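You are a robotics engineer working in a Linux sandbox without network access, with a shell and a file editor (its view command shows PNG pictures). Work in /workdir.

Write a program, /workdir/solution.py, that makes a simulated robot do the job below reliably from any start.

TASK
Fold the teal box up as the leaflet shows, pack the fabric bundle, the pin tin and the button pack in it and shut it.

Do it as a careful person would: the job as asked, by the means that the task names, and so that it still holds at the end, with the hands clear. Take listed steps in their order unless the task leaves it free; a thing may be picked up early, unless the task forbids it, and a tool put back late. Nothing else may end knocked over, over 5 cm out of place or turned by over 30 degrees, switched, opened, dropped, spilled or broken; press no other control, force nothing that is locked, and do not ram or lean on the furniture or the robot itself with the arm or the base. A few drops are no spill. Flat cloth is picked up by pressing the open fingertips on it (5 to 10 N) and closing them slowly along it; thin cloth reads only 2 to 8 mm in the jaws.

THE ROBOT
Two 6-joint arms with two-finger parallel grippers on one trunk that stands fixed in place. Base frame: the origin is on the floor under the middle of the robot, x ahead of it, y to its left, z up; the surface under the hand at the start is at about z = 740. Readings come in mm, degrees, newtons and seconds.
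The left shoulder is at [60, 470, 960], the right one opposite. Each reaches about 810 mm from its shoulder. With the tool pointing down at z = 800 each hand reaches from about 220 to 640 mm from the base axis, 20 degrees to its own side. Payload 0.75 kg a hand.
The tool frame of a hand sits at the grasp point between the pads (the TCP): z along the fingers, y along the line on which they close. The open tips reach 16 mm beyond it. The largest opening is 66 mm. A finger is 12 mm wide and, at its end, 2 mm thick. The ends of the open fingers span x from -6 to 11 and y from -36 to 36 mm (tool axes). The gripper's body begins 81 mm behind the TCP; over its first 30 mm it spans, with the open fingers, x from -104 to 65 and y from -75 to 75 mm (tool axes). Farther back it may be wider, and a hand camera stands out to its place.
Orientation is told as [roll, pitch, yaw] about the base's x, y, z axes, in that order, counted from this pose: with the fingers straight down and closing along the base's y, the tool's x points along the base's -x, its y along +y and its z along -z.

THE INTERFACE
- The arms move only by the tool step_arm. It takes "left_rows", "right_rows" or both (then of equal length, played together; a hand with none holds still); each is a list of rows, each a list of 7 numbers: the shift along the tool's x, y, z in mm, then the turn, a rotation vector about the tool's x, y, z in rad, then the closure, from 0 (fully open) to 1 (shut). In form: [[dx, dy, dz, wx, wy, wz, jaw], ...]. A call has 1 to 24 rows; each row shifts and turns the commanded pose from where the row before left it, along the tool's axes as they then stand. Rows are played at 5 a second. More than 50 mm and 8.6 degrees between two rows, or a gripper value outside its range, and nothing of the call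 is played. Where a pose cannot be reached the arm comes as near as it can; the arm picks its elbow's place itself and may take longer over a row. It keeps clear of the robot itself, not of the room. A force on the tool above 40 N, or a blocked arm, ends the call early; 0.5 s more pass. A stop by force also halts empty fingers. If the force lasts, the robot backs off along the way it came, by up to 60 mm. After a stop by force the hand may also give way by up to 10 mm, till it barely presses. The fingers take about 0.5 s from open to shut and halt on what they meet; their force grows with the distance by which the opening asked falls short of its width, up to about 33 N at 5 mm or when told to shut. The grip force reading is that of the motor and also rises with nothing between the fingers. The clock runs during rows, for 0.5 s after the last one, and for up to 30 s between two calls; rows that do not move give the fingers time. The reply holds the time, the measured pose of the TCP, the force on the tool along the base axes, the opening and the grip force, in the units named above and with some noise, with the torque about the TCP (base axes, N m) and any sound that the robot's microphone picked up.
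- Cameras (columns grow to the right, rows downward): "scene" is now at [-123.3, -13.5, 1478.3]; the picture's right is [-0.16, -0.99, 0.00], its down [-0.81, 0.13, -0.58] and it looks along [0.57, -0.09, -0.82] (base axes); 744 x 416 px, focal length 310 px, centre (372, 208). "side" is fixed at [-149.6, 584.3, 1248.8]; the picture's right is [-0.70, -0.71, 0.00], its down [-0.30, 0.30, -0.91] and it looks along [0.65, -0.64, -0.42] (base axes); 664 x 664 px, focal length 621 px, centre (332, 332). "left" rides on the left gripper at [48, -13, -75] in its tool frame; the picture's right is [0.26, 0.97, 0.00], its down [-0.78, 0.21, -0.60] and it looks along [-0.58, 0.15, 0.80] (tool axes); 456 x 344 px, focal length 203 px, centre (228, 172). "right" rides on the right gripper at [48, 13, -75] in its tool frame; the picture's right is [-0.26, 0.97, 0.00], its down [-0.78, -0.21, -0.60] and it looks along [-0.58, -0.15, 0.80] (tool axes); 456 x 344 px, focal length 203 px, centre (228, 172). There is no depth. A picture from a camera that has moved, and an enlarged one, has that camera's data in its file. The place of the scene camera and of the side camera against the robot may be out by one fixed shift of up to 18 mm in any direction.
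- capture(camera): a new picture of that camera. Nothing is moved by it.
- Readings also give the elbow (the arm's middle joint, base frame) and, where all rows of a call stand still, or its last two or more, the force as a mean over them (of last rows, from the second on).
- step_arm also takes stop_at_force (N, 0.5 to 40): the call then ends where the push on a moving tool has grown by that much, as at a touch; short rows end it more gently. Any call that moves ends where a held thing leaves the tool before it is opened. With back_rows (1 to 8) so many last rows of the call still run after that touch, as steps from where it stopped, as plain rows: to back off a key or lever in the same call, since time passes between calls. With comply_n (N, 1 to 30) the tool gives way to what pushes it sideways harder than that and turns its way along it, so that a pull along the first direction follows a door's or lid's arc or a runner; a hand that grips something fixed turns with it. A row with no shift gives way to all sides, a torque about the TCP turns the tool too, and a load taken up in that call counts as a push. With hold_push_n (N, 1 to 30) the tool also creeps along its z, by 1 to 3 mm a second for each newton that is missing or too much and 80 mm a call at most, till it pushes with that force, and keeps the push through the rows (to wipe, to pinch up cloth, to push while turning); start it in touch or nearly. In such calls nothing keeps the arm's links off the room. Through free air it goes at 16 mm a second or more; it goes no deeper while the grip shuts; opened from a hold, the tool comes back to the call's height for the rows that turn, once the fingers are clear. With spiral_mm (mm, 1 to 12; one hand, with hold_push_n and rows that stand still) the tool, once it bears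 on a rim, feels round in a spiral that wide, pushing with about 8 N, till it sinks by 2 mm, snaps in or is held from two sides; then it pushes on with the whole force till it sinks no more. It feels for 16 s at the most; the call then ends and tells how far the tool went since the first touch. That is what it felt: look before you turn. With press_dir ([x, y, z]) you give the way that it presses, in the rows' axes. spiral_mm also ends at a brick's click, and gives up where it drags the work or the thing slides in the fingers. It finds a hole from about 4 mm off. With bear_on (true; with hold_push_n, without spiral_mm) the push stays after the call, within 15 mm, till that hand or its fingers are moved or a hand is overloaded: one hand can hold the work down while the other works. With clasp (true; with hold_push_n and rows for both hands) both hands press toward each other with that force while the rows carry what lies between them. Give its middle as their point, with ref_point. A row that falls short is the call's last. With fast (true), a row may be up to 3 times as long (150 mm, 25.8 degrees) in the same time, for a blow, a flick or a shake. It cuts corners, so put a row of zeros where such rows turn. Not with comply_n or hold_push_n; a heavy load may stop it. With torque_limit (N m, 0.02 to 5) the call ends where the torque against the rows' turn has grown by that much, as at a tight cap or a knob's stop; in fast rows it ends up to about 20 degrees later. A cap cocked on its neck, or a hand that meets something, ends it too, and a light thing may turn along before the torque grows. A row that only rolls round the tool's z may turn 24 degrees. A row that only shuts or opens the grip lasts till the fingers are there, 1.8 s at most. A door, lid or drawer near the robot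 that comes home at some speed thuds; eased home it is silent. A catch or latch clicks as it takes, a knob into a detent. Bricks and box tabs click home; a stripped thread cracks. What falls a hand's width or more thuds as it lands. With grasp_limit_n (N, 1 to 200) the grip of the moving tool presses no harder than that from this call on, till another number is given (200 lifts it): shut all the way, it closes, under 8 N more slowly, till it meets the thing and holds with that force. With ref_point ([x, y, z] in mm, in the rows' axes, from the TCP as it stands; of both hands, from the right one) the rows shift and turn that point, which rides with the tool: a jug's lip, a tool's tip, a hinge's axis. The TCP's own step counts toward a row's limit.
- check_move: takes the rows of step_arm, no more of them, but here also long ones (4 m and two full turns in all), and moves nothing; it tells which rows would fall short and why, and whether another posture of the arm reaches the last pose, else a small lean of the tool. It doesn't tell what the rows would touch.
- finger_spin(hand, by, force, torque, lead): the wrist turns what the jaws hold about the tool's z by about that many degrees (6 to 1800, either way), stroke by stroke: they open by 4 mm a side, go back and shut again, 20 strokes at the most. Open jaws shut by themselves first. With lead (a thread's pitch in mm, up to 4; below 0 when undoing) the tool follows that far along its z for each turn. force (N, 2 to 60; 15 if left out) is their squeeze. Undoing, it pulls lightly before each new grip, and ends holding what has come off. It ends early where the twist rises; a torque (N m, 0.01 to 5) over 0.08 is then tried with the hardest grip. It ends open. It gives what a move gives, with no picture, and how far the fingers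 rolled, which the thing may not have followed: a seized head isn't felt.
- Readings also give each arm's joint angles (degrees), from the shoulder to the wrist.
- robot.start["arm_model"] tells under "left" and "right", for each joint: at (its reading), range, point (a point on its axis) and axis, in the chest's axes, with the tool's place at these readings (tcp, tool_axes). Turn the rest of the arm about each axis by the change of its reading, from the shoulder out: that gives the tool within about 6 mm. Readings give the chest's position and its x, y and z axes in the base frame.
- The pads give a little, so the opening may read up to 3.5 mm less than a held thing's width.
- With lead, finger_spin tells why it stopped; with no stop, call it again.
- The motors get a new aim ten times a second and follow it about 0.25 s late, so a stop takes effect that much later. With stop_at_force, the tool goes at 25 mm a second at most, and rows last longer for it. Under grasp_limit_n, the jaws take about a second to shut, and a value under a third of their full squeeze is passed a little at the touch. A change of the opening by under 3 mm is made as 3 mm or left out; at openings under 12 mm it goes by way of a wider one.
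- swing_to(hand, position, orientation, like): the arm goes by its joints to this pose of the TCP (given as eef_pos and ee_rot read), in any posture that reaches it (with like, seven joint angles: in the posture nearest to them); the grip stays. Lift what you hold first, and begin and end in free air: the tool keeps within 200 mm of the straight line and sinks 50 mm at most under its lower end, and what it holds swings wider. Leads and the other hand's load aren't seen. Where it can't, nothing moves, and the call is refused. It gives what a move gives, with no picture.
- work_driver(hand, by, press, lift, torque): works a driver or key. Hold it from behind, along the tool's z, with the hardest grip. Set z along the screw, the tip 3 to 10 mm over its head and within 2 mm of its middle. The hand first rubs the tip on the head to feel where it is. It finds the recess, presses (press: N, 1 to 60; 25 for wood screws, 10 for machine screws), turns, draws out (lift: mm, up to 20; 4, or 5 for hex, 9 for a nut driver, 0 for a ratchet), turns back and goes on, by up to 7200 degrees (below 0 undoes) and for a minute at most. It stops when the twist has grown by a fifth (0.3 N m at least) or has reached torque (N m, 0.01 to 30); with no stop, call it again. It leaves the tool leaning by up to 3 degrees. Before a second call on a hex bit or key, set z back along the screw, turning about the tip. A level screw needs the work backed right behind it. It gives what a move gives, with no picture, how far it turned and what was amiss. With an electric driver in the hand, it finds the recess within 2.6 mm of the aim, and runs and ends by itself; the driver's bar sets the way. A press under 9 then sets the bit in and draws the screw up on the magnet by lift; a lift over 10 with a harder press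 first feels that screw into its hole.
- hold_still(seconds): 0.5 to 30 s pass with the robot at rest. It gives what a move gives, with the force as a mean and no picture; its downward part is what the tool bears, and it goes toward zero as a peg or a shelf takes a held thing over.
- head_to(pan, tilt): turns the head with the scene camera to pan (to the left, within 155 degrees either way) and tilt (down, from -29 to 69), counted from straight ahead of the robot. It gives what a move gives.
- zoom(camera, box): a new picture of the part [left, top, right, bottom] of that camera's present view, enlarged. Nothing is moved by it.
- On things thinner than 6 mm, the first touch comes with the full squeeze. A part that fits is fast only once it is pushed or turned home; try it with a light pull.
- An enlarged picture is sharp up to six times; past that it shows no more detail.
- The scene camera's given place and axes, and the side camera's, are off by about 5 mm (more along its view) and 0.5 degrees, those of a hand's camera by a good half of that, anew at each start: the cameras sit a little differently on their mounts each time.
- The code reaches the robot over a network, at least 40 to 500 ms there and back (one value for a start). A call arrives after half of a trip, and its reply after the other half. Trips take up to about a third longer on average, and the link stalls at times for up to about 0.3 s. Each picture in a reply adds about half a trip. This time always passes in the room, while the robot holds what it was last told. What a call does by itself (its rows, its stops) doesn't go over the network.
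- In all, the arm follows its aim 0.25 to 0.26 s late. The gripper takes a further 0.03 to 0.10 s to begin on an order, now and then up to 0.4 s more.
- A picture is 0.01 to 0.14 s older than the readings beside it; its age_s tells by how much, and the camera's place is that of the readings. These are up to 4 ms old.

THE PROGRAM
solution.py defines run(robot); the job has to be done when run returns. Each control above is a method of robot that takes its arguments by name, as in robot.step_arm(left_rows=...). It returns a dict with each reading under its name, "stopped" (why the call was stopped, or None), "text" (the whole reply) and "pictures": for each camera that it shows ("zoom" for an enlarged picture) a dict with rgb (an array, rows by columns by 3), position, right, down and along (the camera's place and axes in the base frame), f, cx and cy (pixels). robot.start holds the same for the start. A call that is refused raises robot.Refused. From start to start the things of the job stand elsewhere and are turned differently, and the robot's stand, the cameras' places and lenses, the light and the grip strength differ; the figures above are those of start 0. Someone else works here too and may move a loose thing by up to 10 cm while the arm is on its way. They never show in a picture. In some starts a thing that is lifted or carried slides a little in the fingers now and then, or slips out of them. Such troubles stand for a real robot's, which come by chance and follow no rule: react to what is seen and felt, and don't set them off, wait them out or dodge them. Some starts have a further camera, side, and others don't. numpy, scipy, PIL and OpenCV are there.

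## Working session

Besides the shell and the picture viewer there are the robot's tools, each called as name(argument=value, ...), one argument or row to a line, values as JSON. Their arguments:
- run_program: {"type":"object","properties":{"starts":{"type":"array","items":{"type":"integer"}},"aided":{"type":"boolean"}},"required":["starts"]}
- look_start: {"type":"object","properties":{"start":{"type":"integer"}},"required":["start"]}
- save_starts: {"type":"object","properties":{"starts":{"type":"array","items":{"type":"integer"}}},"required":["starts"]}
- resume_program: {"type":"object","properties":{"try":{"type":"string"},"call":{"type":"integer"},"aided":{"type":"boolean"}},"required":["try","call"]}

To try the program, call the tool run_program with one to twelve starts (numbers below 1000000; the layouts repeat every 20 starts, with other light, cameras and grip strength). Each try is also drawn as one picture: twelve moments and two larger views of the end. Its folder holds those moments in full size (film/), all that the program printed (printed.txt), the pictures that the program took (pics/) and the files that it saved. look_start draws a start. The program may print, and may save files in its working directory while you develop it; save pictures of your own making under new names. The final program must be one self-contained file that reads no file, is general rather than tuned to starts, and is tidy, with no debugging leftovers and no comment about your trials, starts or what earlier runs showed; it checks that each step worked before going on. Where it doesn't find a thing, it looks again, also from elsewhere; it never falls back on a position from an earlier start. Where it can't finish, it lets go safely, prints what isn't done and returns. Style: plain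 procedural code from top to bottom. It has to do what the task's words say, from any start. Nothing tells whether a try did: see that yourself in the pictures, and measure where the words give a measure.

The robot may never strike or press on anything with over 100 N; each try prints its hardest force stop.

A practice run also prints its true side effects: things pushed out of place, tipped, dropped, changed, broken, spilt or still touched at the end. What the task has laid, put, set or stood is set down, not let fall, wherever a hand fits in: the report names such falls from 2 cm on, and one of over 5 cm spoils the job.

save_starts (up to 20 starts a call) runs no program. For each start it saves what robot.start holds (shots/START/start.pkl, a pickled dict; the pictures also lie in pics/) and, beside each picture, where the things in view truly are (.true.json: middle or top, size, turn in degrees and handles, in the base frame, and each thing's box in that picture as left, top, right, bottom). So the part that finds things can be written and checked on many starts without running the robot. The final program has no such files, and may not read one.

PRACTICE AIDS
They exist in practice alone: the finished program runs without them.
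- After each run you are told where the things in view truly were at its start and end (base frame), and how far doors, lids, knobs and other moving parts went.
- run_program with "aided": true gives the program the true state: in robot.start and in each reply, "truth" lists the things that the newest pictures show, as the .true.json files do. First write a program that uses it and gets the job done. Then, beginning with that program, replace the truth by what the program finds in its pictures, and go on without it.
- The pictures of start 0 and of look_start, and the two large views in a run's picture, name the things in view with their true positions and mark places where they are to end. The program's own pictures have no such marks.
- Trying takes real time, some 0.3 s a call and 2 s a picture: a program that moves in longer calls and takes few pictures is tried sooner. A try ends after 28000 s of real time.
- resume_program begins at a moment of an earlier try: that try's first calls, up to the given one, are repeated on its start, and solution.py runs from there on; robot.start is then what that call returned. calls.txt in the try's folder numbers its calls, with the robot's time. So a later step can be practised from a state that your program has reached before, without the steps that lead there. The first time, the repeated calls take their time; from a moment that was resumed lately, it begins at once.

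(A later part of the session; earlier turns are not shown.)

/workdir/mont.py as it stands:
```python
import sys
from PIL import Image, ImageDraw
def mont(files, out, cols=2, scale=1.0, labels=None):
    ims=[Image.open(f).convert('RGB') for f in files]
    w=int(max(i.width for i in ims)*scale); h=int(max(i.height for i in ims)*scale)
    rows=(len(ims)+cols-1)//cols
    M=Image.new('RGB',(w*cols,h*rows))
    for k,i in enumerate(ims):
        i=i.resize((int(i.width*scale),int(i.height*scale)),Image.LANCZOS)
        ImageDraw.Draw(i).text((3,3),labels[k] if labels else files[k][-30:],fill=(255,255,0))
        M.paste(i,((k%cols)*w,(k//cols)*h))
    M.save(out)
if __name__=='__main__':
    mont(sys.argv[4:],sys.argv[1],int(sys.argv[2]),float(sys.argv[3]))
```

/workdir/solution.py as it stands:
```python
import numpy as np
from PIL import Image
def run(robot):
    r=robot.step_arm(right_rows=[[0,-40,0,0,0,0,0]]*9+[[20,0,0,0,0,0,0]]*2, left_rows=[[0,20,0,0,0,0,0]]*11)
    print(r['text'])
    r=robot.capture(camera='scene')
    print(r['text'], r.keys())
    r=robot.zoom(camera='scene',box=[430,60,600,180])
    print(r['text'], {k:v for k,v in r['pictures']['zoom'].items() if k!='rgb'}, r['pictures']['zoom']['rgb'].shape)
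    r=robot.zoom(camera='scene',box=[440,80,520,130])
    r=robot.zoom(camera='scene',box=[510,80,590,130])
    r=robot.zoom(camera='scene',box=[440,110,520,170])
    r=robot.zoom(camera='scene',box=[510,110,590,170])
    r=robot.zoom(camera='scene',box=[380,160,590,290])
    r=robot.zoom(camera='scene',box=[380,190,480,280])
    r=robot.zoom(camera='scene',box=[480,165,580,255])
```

View /workdir/pics/m.png

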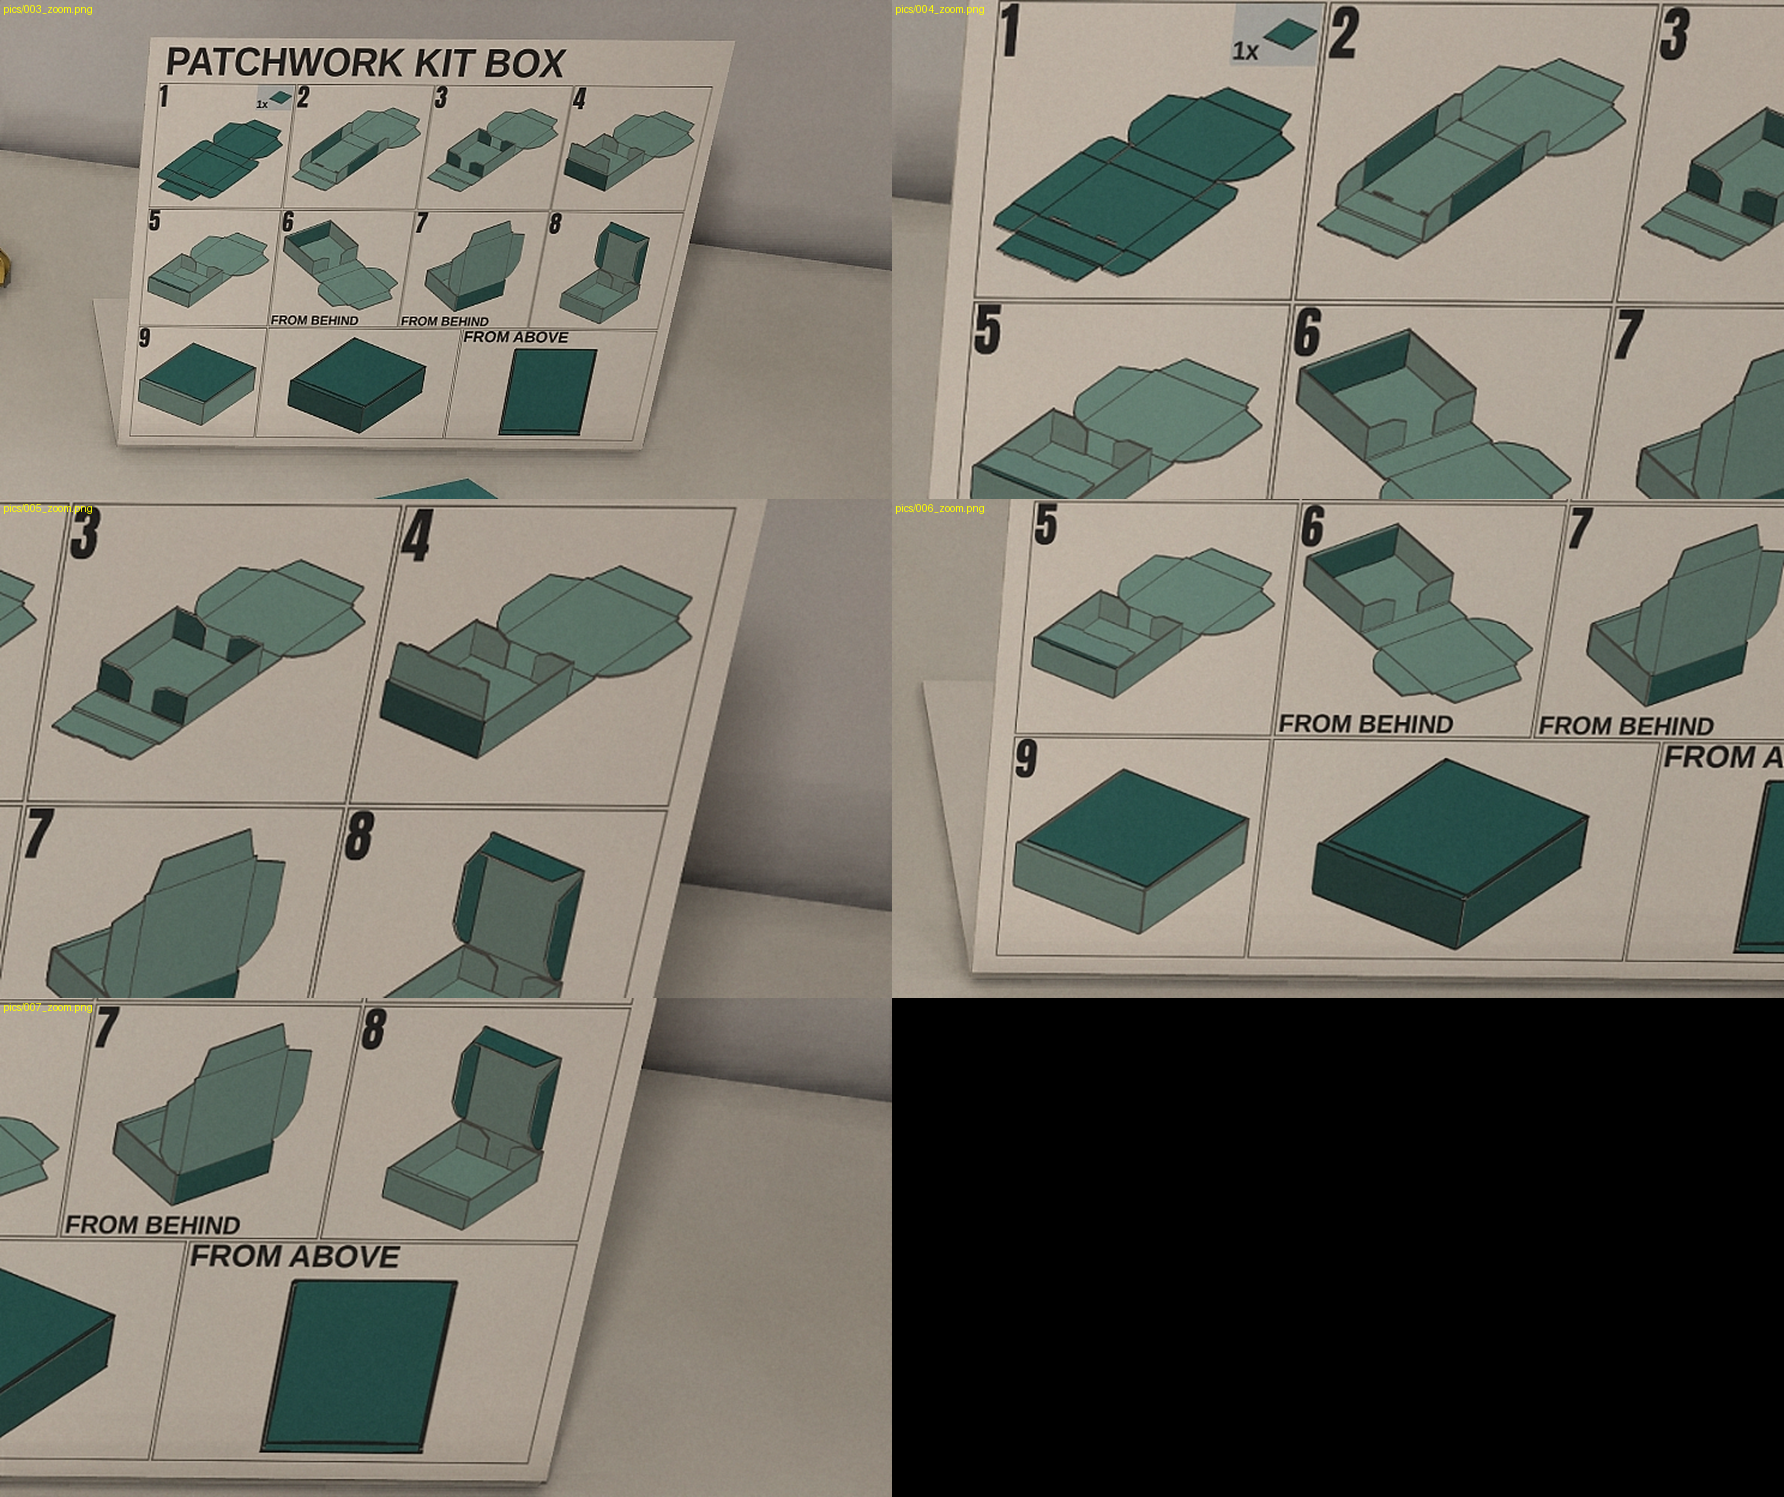

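View /workdir/runs/003_start2/film.png

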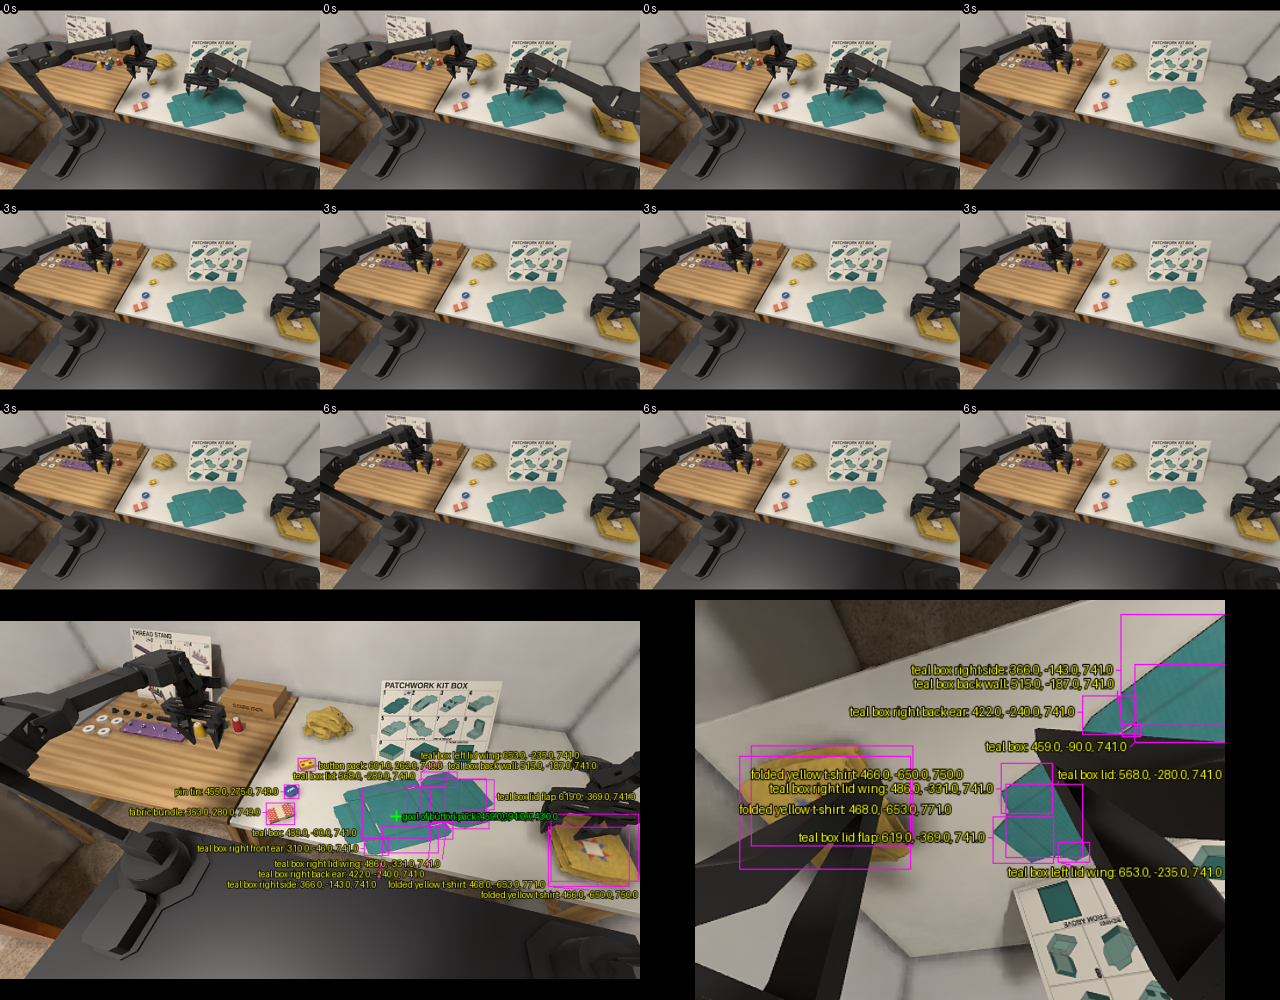

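```bash
cd /workdir; cd runs/003_start2; python3 ../../mont.py ../../pics/m.png 2 1.3 pics/008_zoom.png pics/009_zoom.png pics/010_zoom.png pics/000_right.png; cd /workdir; python3 -c "
import json,glob,numpy as np
np.set_printoptions(precision=1,suppress=True)
from collections import defaultdict
D=defaultdict(list)
for s in range(20):
    T={}
    for f in glob.glob(f'shots/{s}/pics/*.true.json'):
        for t in json.load(open(f))['things']: T[t['name']]=t
    b=T['teal box']; a=np.radians(b['yaw']); R=np.array([[np.cos(a),-np.sin(a),0],[np.sin(a),np.cos(a),0],[0,0,1]]); c=np.array(b['centre'])
    for n,t in T.items():
        if 'pivot' in t:
            D[n].append(np.r_[(np.array(t['centre'])-c)@R,(np.array(t['pivot'])-c)@R,np.array(t['axis'])@R,(np.array(t['handles'][0])-c)@R if 'handles' in t else [0,0,0], t['shut_open']])
        if n=='teal box inside': D[n].append((np.array(t['top'])-c)@R)
for n,v in D.items(): print(n,len(v),np.mean(v,0))
"
```

```text
teal box inside 20 [-0.   1.6  2. ]
teal box right front ear 20 [ 106.9 -112.8    0.   107.6  -83.5    0.    -1.     0.     0.   102.7
 -135.4    0.    90.     0. ]
teal box right side 20 [107.3  -0.1   0.   81.6  -0.2   0.   -0.   -1.    0.    0.    0.    0.
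  90.    0. ]
teal box inner wall 20 [  -0.3 -169.7    0.    -0.1 -144.4    0.    -1.     0.     0.    -0.2
 -186.8    0.    90.     0. ]
teal box wall top 20 [  -0.2 -141.3    0.    -0.2 -137.8    0.    -1.     0.     0.     0.
    0.     0.    90.     0. ]
teal box front wall 20 [  -0.1 -112.4    0.    -0.1  -86.7    0.    -1.     0.     0.     0.
    0.     0.    90.     0. ]
teal box right back ear 20 [107.1 111.5   0.  107.8  83.    0.    1.   -0.    0.  102.9 133.4   0.
  90.    0. ]
teal box left front ear 19 [-107.  -112.6    0.  -107.9  -83.1    0.    -1.     0.     0.   -97.1
 -135.2    0.    90.     0. ]
teal box back wall 20 [  0.1 112.1   0.    0.1  86.5   0.    1.   -0.    0.    0.    0.    0.
  90.    0. ]
teal box left side 20 [-107.1    0.     0.   -81.4   -0.     0.     0.     1.     0.     0.
    0.     0.    90.     0. ]
teal box left back ear 17 [-106.9  111.9    0.  -107.6   83.2    0.     1.    -0.     0.   -96.5
  133.7    0.    90.     0. ]
teal box right lid wing 12 [ 97.  222.3   0.   77.2 219.2   0.    0.   -1.    0.  112.1 234.1   0.
  90.    0. ]
teal box lid 6 [  0.4 219.1   0.    0.1 137.4   0.    1.   -0.    0.    0.    0.    0.
  90.    0. ]
```

View /workdir/pics/m.png

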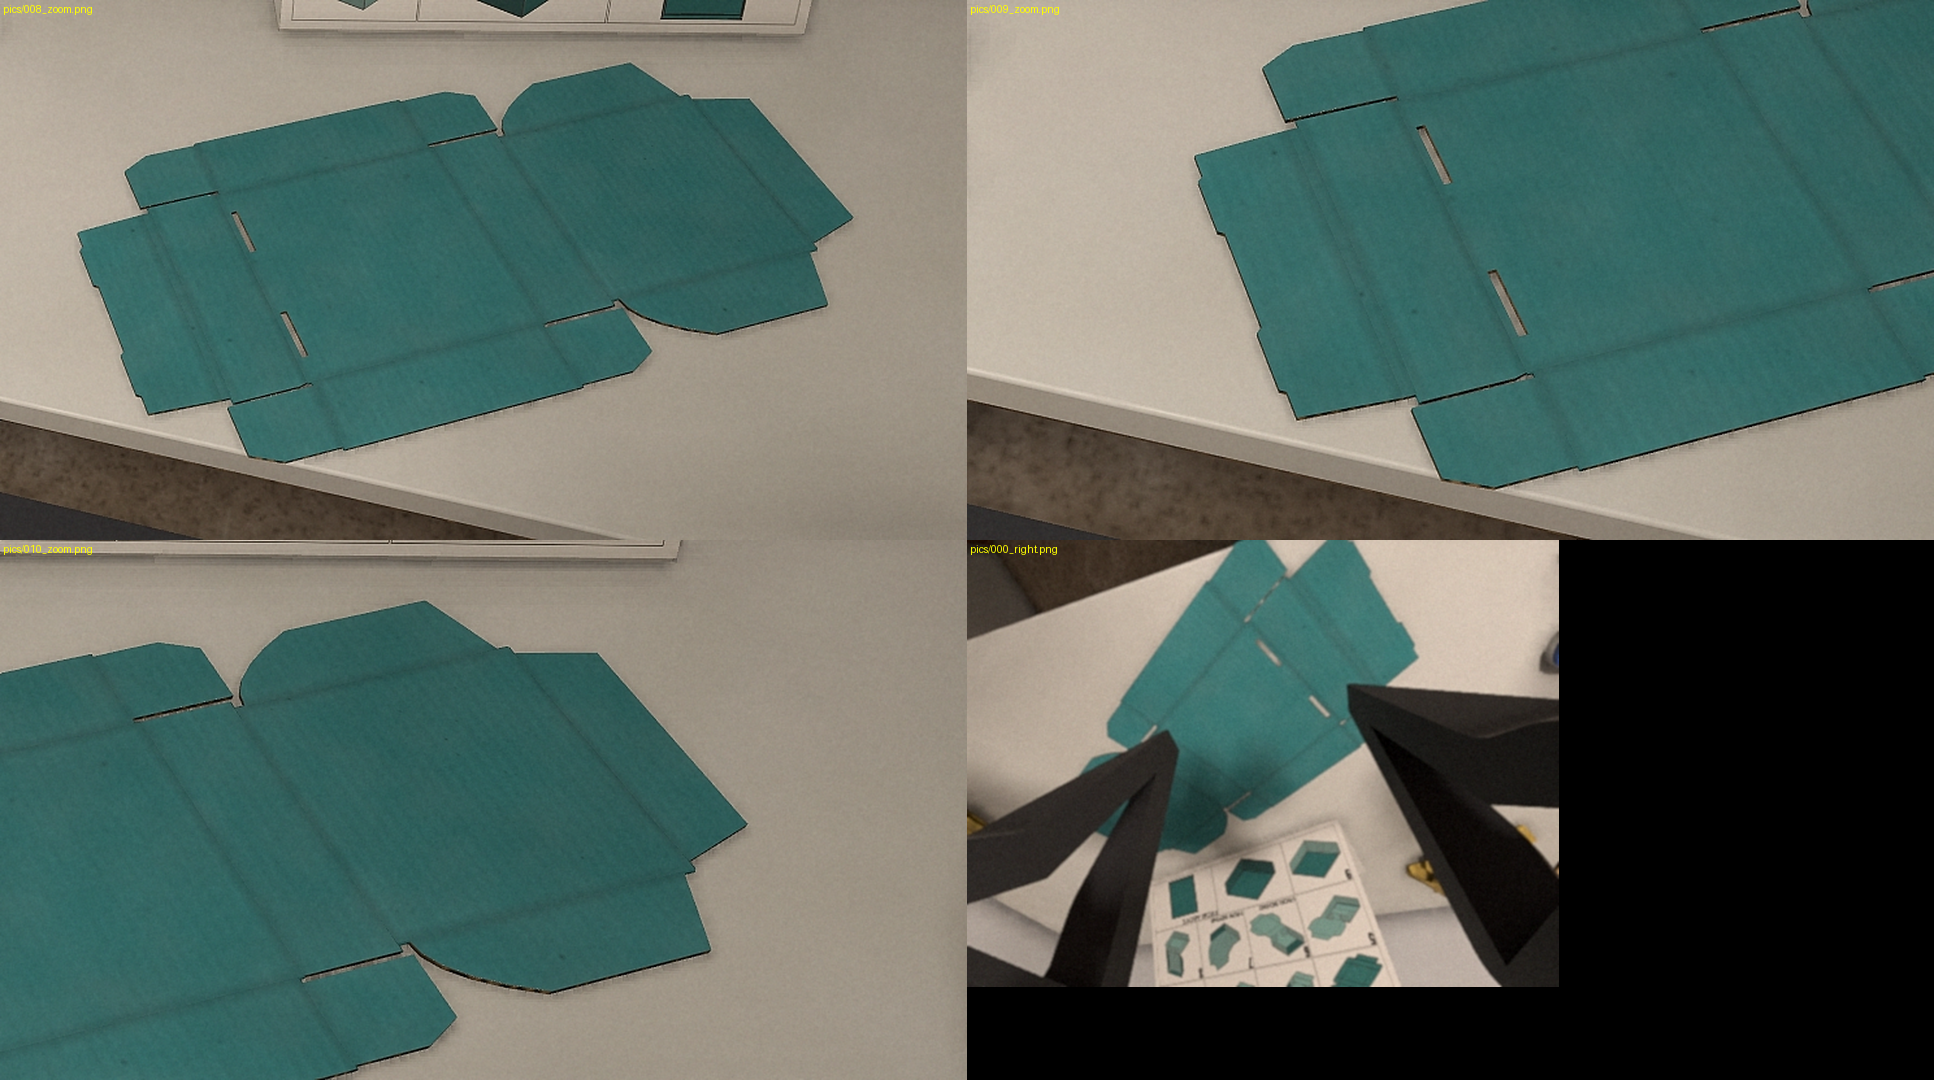

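```bash
cd /workdir; mkdir -p dev; cat > dev/lib0.py <<'E'
import numpy as np, cv2, pickle
from scipy.spatial.transform import Rotation as Rot
np.set_printoptions(precision=1,suppress=True,linewidth=200)
R0=np.diag([-1.,1.,-1.])
def rpy2R(r): return Rot.from_euler('xyz',r,degrees=True).as_matrix()@R0
def R2rpy(R): return Rot.from_matrix(R@R0).as_euler('xyz',degrees=True)
def rv(v): return Rot.from_rotvec(v).as_matrix()
def lg(R): return Rot.from_matrix(R).as_rotvec()
def unit(v):
    v=np.array(v,float); return v/np.linalg.norm(v)
class S: pass
def init(robot):
    S.robot=robot; S.r=robot.start; S.cmd={}; S.jaw={}
    for h in ('left','right'):
        S.cmd[h]=meas(h); S.jaw[h]=0.
def meas(h): return np.array(S.r[h+'_eef_pos'],float), rpy2R(S.r[h+'_ee_rot'])
def show(tag,hs=('left','right')):
    for h in hs:
        p,R=meas(h); c,C=S.cmd[h]
        print(f"{tag} t={S.r['time']} {h[0]} p={p} err={p-c} rerr={np.degrees(lg(R@C.T))} F={np.array(S.r[h+'_wrist_force'])} w={S.r[h+'_width']} stop={S.r['stopped']}")
def go(step=30,ang=6,n=None,**kw):
    T={h:kw.pop(h) for h in ('left','right') if h in kw}
    N=n or 1
    for h,(p,R,j) in T.items():
        c,C=S.cmd[h]
        N=max(N,int(np.ceil(np.linalg.norm(p-c)/step)),int(np.ceil(np.degrees(np.linalg.norm(lg(C.T@R)))/ang)))
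    rows={}
    for h,(p,R,j) in T.items():
        c,C=S.cmd[h]; w=lg(C.T@R)/N; d=(np.array(p)-c)/N; rr=[]
        for k in range(N):
            rr.append([*map(float,C.T@d),*map(float,w),float(j)]); C=C@rv(w)
        rows[h]=rr; S.cmd[h]=(np.array(p,float),R); S.jaw[h]=j
    for k in range(0,N,24):
        S.r=S.robot.step_arm(**{h+'_rows':rows[h][k:k+24] for h in rows},**kw)
        if S.r['stopped']: print('STOP',S.r['stopped']); break
    return S.r
def proj(pic,P):
    d=np.array(P,float)-pic['position']; z=d@pic['along']
    return np.stack([pic['cx']+pic['f']*(d@pic['right'])/z,pic['cy']+pic['f']*(d@pic['down'])/z],-1)
def zoom_at(cam,P,half):
    pic=S.robot.start['pictures'][cam]; u,v=proj(pic,P); H,W=pic['rgb'].shape[:2]
    s=half*pic['f']/np.linalg.norm(np.array(P)-pic['position'])
    return S.robot.zoom(camera=cam,box=[int(max(0,u-s*W/H)),int(max(0,v-s)),int(min(W,u+s*W/H)),int(min(H,v+s))])
E
cat > dev/e1.py <<'E'
def run(robot):
    init(robot); show('start')
    for k in range(3):
        go(right=(*S.cmd['right'],0),n=2); show('still',['right'])
    go(right=([380,-150,850],rpy2R([0,0,0]),0),left=([350,250,900],rpy2R([0,0,90]),0)); show('mv')
    for k in range(3):
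        go(right=(*S.cmd['right'],0),n=2); show('still',['right'])
    print(S.r['text'])
    zoom_at('scene',[380,-150,920],130); zoom_at('side',[380,-150,920],130); zoom_at('scene',[350,250,960],130)
    robot.capture(camera='right')
    for k in range(6):
        go(right=(S.cmd['right'][0]+[0,2,0],S.cmd['right'][1],0)); show('y2',['right'])
    for k in range(6):
        go(right=(S.cmd['right'][0]+[0,-2,0],S.cmd['right'][1],0)); show('y-2',['right'])
    for k in range(6):
        go(right=(S.cmd['right'][0]+[0,0,2],S.cmd['right'][1],0)); show('z2',['right'])
    go(right=([420,-100,780],rpy2R([0,0,0]),1)); show('mv',['right'])
    for k in range(14):
        go(right=(S.cmd['right'][0]+[0,0,-3],S.cmd['right'][1],1)); show('z-3',['right'])
    print(S.r['text'])
    zoom_at('scene',[420,-100,770],50); zoom_at('side',[420,-100,770],50)
    r=robot.capture(camera='right')
    for k in range(3):
        go(right=(*S.cmd['right'],1),n=2); show('still',['right'])
    go(right=([420,-100,800],rpy2R([0,0,0]),1)); show('mv',['right'])
    go(right=([420,-100,730],rpy2R([0,0,0]),1),step=4,stop_at_force=5); show('mv',['right'])
    print(S.r['text'])
    for k in range(2):
        go(right=(*S.cmd['right'],1),n=2); show('still',['right'])
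    go(right=(S.cmd['right'][0]+[0,0,50],S.cmd['right'][1],1)); show('up50',['right'])
E
cat dev/lib0.py dev/e1.py > solution.py
```

```text
(no output)
```

run_program(
  starts=[2],
)

```text
start 2: the program ran to its end; ended at 57 s after 55 calls; force stops 0; side effects: none; picture: runs/004_start2/film.png
truly, at the start (base frame, mm): teal box middle [459.0, -90.0, 741.0], turned -150.0 degrees; fabric bundle middle [353.0, 280.0, 749.0], turned 127.0 degrees; teal box inside top [459.0, -91.0, 743.0], turned -150.0 degrees; pin tin middle [455.0, 275.0, 749.0], turned -37.0 degrees; button pack middle [601.0, 262.0, 749.0], turned -54.0 degrees; teal box right front ear middle [310.0, -46.0, 741.0], turned to -0.0 degrees (shut 90.0, open 0.0); teal box front wall middle [403.0, 8.0, 741.0], turned to -0.0 degrees (shut 90.0, open 0.0); teal box wall top middle [388.0, 33.0, 741.0], turned to -0.0 degrees (shut 90.0, open 0.0); teal box right side middle [366.0, -143.0, 741.0], turned to -0.0 degrees (shut 90.0, open 0.0); teal box inner wall middle [374.0, 57.0, 741.0], turned to -0.0 degrees (shut 90.0, open 0.0); teal box left front ear middle [495.0, 61.0, 741.0], turned to -0.0 degrees (shut 90.0, open 0.0); teal box left side middle [552.0, -36.0, 741.0], turned to -0.0 degrees (shut 90.0, open 0.0); teal box right back ear middle [422.0, -240.0, 741.0], turned to 0.0 degrees (shut 90.0, open 0.0); teal box back wall middle [515.0, -187.0, 741.0], turned to -0.0 degrees (shut 90.0, open 0.0); teal box left back ear middle [607.0, -133.0, 741.0], turned to 0.0 degrees (shut 90.0, open 0.0); teal box right lid wing middle [486.0, -331.0, 741.0], turned to 0.0 degrees (shut 90.0, open 0.0)
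truly, at the end (base frame, mm): teal box middle [461.0, -87.0, 741.0], turned -150.0 degrees; fabric bundle middle [353.0, 280.0, 749.0], turned 127.0 degrees; teal box inside top [462.0, -88.0, 743.0], turned -150.0 degrees; pin tin middle [455.0, 275.0, 749.0], turned -37.0 degrees; button pack middle [601.0, 262.0, 749.0], turned -54.0 degrees; teal box right side middle [368.0, -141.0, 742.0], turned to 0.0 degrees (shut 90.0, open 0.0); teal box front wall middle [405.0, 10.0, 742.0], turned to 0.0 degrees (shut 90.0, open 0.0); teal box right front ear middle [312.0, -43.0, 742.0], turned to 0.0 degrees (shut 90.0, open 0.0); teal box back wall middle [517.0, -184.0, 741.0], turned to 0.0 degrees (shut 90.0, open 0.0); teal box right back ear middle [424.0, -237.0, 742.0], turned to 0.0 degrees (shut 90.0, open 0.0); teal box wall top middle [390.0, 35.0, 742.0], turned to -0.0 degrees (shut 90.0, open 0.0); teal box left side middle [554.0, -33.0, 742.0], turned to 0.0 degrees (shut 90.0, open 0.0); teal box inner wall middle [376.0, 60.0, 742.0], turned to -0.0 degrees (shut 90.0, open 0.0); teal box left front ear middle [497.0, 64.0, 742.0], turned to 0.0 degrees (shut 90.0, open 0.0); teal box left back ear middle [609.0, -130.0, 742.0], turned to 0.0 degrees (shut 90.0, open 0.0); teal box lid middle [570.0, -277.0, 741.0], turned to -0.0 degrees (shut 90.0, open 0.0)
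truly, parts that move: teal box right front ear turns from 90 (shut) to 0 (open) degrees: -0 at the start, -0 to -0 on the way, 0 at the end; teal box front wall turns from 90 (shut) to 0 (open) degrees: -0 at the start, -0 to -0 on the way, 0 at the end; teal box wall top turns from 90 (shut) to 0 (open) degrees: -0 at the start, -0 to -0 on the way, -0 at the end; teal box right side turns from 90 (shut) to 0 (open) degrees: -0 at the start, -0 to -0 on the way, 0 at the end; teal box inner wall turns from 90 (shut) to 0 (open) degrees: -0 at the start, -0 to -0 on the way, -0 at the end; teal box left front ear turns from 90 (shut) to 0 (open) degrees: -0 at the start, -0 to -0 on the way, 0 at the end; teal box left side turns from 90 (shut) to 0 (open) degrees: -0 at the start, -0 to -0 on the way, 0 at the end; teal box right back ear turns from 90 (shut) to 0 (open) degrees: 0 at the start, 0 to 0 on the way, 0 at the end
rip_force: 25.5
right_joint angles: [45.7, 47.8, 0.0, 74.1, 0.4, 56.8, 45.4]
right_elbow: [243.0, -282.0, 1116.8]
right joints allow a turn about the tool's z of: [130.0, -220.0]
chest position: [-0.5, -0.3, 960.0]
chest axes: [[1.0, 0.0, 0.0004], [0.0, 1.0, 0.0001], [-0.0004, -0.0001, 1.0]]
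head pan, tilt: [14.8, 50.6]
still t=48.1 r p=[423.7 -95.9 759.2] err=[ 3.7  4.1 21.2] rerr=[ 1.2 -0.8  0. ] F=[-8.9 -9.9 19.6] w=0.0 stop=None
still t=49.3 r p=[424.  -95.5 759.2] err=[ 4.   4.5 21.2] rerr=[ 1.3 -0.9  0. ] F=[ -8.  -10.3  20.3] w=0.0 stop=None
still t=50.5 r p=[424.  -95.5 759.2] err=[ 4.   4.5 21.2] rerr=[ 1.3 -0.9  0. ] F=[-8.7 -9.9 20.3] w=0.0 stop=None
mv t=51.8 r p=[ 415.5 -103.7  782.4] err=[ -4.5  -3.7 -17.6] rerr=[-1.   1.4  0. ] F=[-0.9 -1.  -5.8] w=0.0 stop=None
STOP stopped in row 5 (right hand): the force on the tool changed by as much as was asked; the commanded pose now lies on the row's line, as far along as the tool got
mv t=53.6 r p=[ 417.6 -101.7  782.7] err=[-2.4 -1.7 52.7] rerr=[-0.4  0.8  0. ] F=[-3.6 -3.3 -1. ] w=0.0 stop=stopped in row 5 (right hand): the force on the tool changed by as much as was asked; the commanded pose now lies on the row's line, as far along as the tool got
time: 53.6
left_eef_pos: [351.3, 247.7, 906.0]
left_ee_rot: [-0.2, 0.5, 89.8]
left_wrist_force: [-0.2, -1.0, 0.2]
left_ft_torque: [0.1, 0.03, 0.01]
left_width: 66.0
left_grip_force: 0.0
left_joint angles: [37.2, 8.1, 0.0, 110.4, 0.4, 61.1, 126.8]
left_elbow: [140.0, 409.0, 1249.1]
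right_eef_pos: [417.6, -101.7, 782.7]
right_ee_rot: [-0.4, 0.8, 0.0]
right_wrist_force: [-3.6, -3.3, -1.0]
right_ft_torque: [0.26, -0.2, -0.02]
right_width: 0.0
right_grip_force: 25.6
right_joint angles: [45.7, 45.2, 0.0, 74.0, 0.4, 61.7, 45.5]
right_elbow: [238.0, -288.0, 1128.8]
right joints allow a turn about the tool's z of: [130.0, -220.0]
chest position: [-0.1, -0.2, 960.0]
chest axes: [[1.0, 0.0, 0.0], [0.0, 1.0, 0.0], [0.0, 0.0, 1.0]]
head pan, tilt: [14.8, 50.6]
stopped in row 5 (right hand): the force on the tool changed by as much as was asked; the commanded pose now lies on the row's line, as far along as the tool got
still t=54.8 r p=[ 417.5 -101.8  782.7] err=[-2.5 -1.8 52.7] rerr=[-0.5  0.9  0. ] F=[-2.3 -4.  -0.4] w=0.0 stop=None
still t=56.0 r p=[ 417.5 -101.8  782.7] err=[-2.5 -1.8 52.7] rerr=[-0.5  0.9  0. ] F=[-3.6 -3.5 -0.3] w=0.0 stop=None
up50 t=57.2 r p=[ 414.3 -105.1  816.1] err=[-5.7 -5.1 36.1] rerr=[-1.8  2.2  0. ] F=[-1.9 -0.7 -6.3] w=0.0 stop=None
```

```bash
cd /workdir/runs/004_start2; grep ' t=' printed.txt; python3 ../../mont.py ../../pics/m.png 3 0.9 $(ls pics/*.png | grep -v 000_)
```

```text
start t=0.0 l p=[ 346.5  234.5 1021.1] err=[0. 0. 0.] rerr=[0. 0. 0.] F=[-0.1  0.6  0.3] w=66.0 stop=None
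start t=0.0 r p=[350.2 -51.6 970.8] err=[0. 0. 0.] rerr=[0. 0. 0.] F=[ 0.5  0.7 -0.9] w=66.0 stop=None
still t=1.1 r p=[350.2 -51.6 970.8] err=[0. 0. 0.] rerr=[0. 0. 0.] F=[-2.1 -4.  -2.2] w=66.0 stop=None
still t=2.3 r p=[350.2 -51.6 970.8] err=[0. 0. 0.] rerr=[0. 0. 0.] F=[-3.  -3.8 -1.9] w=66.0 stop=None
still t=3.4 r p=[350.2 -51.6 970.9] err=[0.  0.  0.1] rerr=[0. 0. 0.] F=[-2.9 -4.4 -2.2] w=66.0 stop=None
mv t=7.4 l p=[351.3 247.6 906.3] err=[ 1.3 -2.4  6.3] rerr=[-0.4 -0.3 -0.3] F=[ 1.6 -1.5  4.4] w=66.0 stop=None
mv t=7.4 r p=[ 377.1 -150.2  840.6] err=[-2.9 -0.2 -9.4] rerr=[-0.7  1.  -0.1] F=[ 8.4  9.6 -2.8] w=66.0 stop=None
still t=8.6 r p=[ 377.1 -150.4  840.3] err=[-2.9 -0.4 -9.7] rerr=[-0.6  1.  -0.1] F=[ 9.1  9.7 -2.1] w=66.0 stop=None
still t=9.8 r p=[ 377.1 -150.4  840.3] err=[-2.9 -0.4 -9.7] rerr=[-0.6  1.  -0.1] F=[ 8.6  9.7 -3. ] w=66.0 stop=None
still t=10.9 r p=[ 377.1 -150.4  840.3] err=[-2.9 -0.4 -9.7] rerr=[-0.6  1.  -0.1] F=[ 8.6 10.9 -3.2] w=66.0 stop=None
y2 t=13.4 r p=[ 377.1 -150.4  840.3] err=[-2.9 -2.4 -9.7] rerr=[-0.6  1.  -0.1] F=[ 1.5  0.9 -3.6] w=66.0 stop=None
y2 t=14.4 r p=[ 377.6 -149.9  841.1] err=[-2.4 -3.9 -8.9] rerr=[-0.6  1.  -0.1] F=[-1.8 -2.7 -5.4] w=66.0 stop=None
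y2 t=15.4 r p=[ 378.5 -147.4  843.1] err=[-1.5 -3.4 -6.9] rerr=[-0.4  0.8 -0.2] F=[-2.8 -3.5 -3.7] w=66.0 stop=None
y2 t=16.4 r p=[ 378.9 -145.5  844.9] err=[-1.1 -3.5 -5.1] rerr=[-0.2  0.6 -0.1] F=[-3.4 -4.3 -3.2] w=66.0 stop=None
y2 t=17.4 r p=[ 380.2 -142.6  847.6] err=[ 0.2 -2.6 -2.4] rerr=[ 0.   0.4 -0.2] F=[-4.5 -5.7 -3.6] w=66.0 stop=None
y2 t=18.4 r p=[ 380.1 -140.   849.8] err=[ 0.1 -2.  -0.2] rerr=[ 0.2  0.2 -0.2] F=[-6.4 -7.1 -1.2] w=66.0 stop=None
y-2 t=19.4 r p=[ 380.4 -139.7  850.2] err=[0.4 0.3 0.2] rerr=[ 0.3  0.2 -0.2] F=[-0.1  0.3 -0.3] w=66.0 stop=None
y-2 t=20.3 r p=[ 379.9 -140.2  849.7] err=[-0.1  1.8 -0.3] rerr=[ 0.2  0.2 -0.2] F=[6.3 5.7 1.3] w=66.0 stop=None
y-2 t=21.4 r p=[ 378.6 -141.6  847.7] err=[-1.4  2.4 -2.3] rerr=[ 0.   0.4 -0.1] F=[5.7 7.5 0.7] w=66.0 stop=None
y-2 t=22.4 r p=[ 379.4 -143.7  846.5] err=[-0.6  2.3 -3.5] rerr=[-0.1  0.5  0. ] F=[7.1 8.1 0.1] w=66.0 stop=None
y-2 t=23.4 r p=[ 379.  -146.3  844.2] err=[-1.   1.7 -5.8] rerr=[-0.3  0.7  0. ] F=[ 7.5  8.6 -1.2] w=66.0 stop=None
y-2 t=24.4 r p=[ 378.  -148.7  842.5] err=[-2.   1.3 -7.5] rerr=[-0.5  0.9  0. ] F=[ 8.7  8.8 -1.7] w=66.0 stop=None
z2 t=25.4 r p=[ 378.5 -149.4  842.1] err=[-1.5  0.6 -9.9] rerr=[-0.6  1.   0. ] F=[ 9.7  9.5 -3.1] w=66.0 stop=None
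z2 t=26.4 r p=[ 378.  -149.6  843.9] err=[ -2.    0.4 -10.1] rerr=[-0.5  0.9  0. ] F=[ 5.4  6.1 -4.6] w=66.0 stop=None
z2 t=27.4 r p=[ 378.  -149.9  845.2] err=[ -2.    0.1 -10.8] rerr=[-0.5  1.   0. ] F=[ 5.5  5.2 -4.8] w=66.0 stop=None
z2 t=28.4 r p=[ 377.7 -149.9  846.6] err=[ -2.3   0.1 -11.4] rerr=[-0.5  0.9  0. ] F=[ 5.2  6.2 -5.1] w=66.0 stop=None
z2 t=29.4 r p=[ 377.2 -150.4  847.9] err=[ -2.8  -0.4 -12.1] rerr=[-0.6  1.   0. ] F=[ 2.9  2.7 -4.8] w=66.0 stop=None
z2 t=30.3 r p=[ 377.1 -151.4  848.9] err=[ -2.9  -1.4 -13.1] rerr=[-0.8  1.2  0. ] F=[-0.1  1.4 -6.2] w=66.0 stop=None
mv t=31.9 r p=[ 418.7 -102.   784.4] err=[-1.3 -2.   4.4] rerr=[ 0.3  0.1 -0. ] F=[-8.3 -9.   2.9] w=0.0 stop=None
z-3 t=32.9 r p=[ 419.8 -101.   782. ] err=[-0.2 -1.   5. ] rerr=[ 0.3  0.1 -0. ] F=[-8.9 -9.6  2.1] w=0.0 stop=None
z-3 t=33.8 r p=[ 420.  -100.8  778.5] err=[ 0.  -0.8  4.5] rerr=[ 0.3  0.1 -0. ] F=[ -9.6 -10.1   3.2] w=0.0 stop=None
z-3 t=34.8 r p=[ 419.9 -100.7  775.9] err=[-0.1 -0.7  4.9] rerr=[ 0.3  0.1 -0. ] F=[-9.3 -9.2  3.4] w=0.0 stop=None
z-3 t=35.8 r p=[ 420.3 -100.6  772.6] err=[ 0.3 -0.6  4.6] rerr=[ 0.3  0.1 -0. ] F=[-8.2 -8.5  3.4] w=0.0 stop=None
z-3 t=36.7 r p=[ 420.2 -100.5  770.5] err=[ 0.2 -0.5  5.5] rerr=[ 0.3  0.1 -0. ] F=[-8.8 -9.7  4. ] w=0.0 stop=None
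z-3 t=37.7 r p=[ 420.2 -100.3  767.5] err=[ 0.2 -0.3  5.5] rerr=[0.4 0.  0. ] F=[-9.5 -9.3  3.2] w=0.0 stop=None
z-3 t=38.8 r p=[420.8 -99.6 765.6] err=[0.8 0.4 6.6] rerr=[ 0.5 -0.1  0. ] F=[-5.4 -7.4  4.6] w=0.0 stop=None
z-3 t=39.8 r p=[419.9 -99.6 761.6] err=[-0.1  0.4  5.6] rerr=[0.4 0.  0. ] F=[-6.5 -7.3  4.1] w=0.0 stop=None
z-3 t=40.8 r p=[419.9 -99.7 759.2] err=[-0.1  0.3  6.2] rerr=[0.4 0.  0. ] F=[-8.4 -9.6  7.9] w=0.0 stop=None
z-3 t=41.8 r p=[420.3 -99.3 759.1] err=[0.3 0.7 9.1] rerr=[ 0.5 -0.1  0. ] F=[-9.1 -9.5  9.6] w=0.0 stop=None
z-3 t=42.8 r p=[420.9 -98.8 759.2] err=[ 0.9  1.2 12.2] rerr=[ 0.6 -0.2  0. ] F=[-10.  -10.3  13.3] w=0.0 stop=None
z-3 t=43.8 r p=[421.7 -97.5 759. ] err=[ 1.7  2.5 15. ] rerr=[ 0.8 -0.4  0. ] F=[-11.  -11.   13.4] w=0.0 stop=None
z-3 t=44.7 r p=[422.6 -96.5 759.1] err=[ 2.6  3.5 18.1] rerr=[ 1.  -0.6  0. ] F=[-10.8 -11.8  17.4] w=0.0 stop=None
z-3 t=45.8 r p=[423.5 -96.1 759.2] err=[ 3.5  3.9 21.2] rerr=[ 1.1 -0.7  0. ] F=[ -9.  -10.7  20.8] w=0.0 stop=None
still t=48.1 r p=[423.7 -95.9 759.2] err=[ 3.7  4.1 21.2] rerr=[ 1.2 -0.8  0. ] F=[-8.9 -9.9 19.6] w=0.0 stop=None
still t=49.3 r p=[424.  -95.5 759.2] err=[ 4.   4.5 21.2] rerr=[ 1.3 -0.9  0. ] F=[ -8.  -10.3  20.3] w=0.0 stop=None
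still t=50.5 r p=[424.  -95.5 759.2] err=[ 4.   4.5 21.2] rerr=[ 1.3 -0.9  0. ] F=[-8.7 -9.9 20.3] w=0.0 stop=None
mv t=51.8 r p=[ 415.5 -103.7  782.4] err=[ -4.5  -3.7 -17.6] rerr=[-1.   1.4  0. ] F=[-0.9 -1.  -5.8] w=0.0 stop=None
mv t=53.6 r p=[ 417.6 -101.7  782.7] err=[-2.4 -1.7 52.7] rerr=[-0.4  0.8  0. ] F=[-3.6 -3.3 -1. ] w=0.0 stop=stopped in row 5 (right hand): the force on the tool changed by as much as was asked; the commanded pose now lies on the row's line, as far along as the tool got
still t=54.8 r p=[ 417.5 -101.8  782.7] err=[-2.5 -1.8 52.7] rerr=[-0.5  0.9  0. ] F=[-2.3 -4.  -0.4] w=0.0 stop=None
still t=56.0 r p=[ 417.5 -101.8  782.7] err=[-2.5 -1.8 52.7] rerr=[-0.5  0.9  0. ] F=[-3.6 -3.5 -0.3] w=0.0 stop=None
up50 t=57.2 r p=[ 414.3 -105.1  816.1] err=[-5.7 -5.1 36.1] rerr=[-1.8  2.2  0. ] F=[-1.9 -0.7 -6.3] w=0.0 stop=None
```

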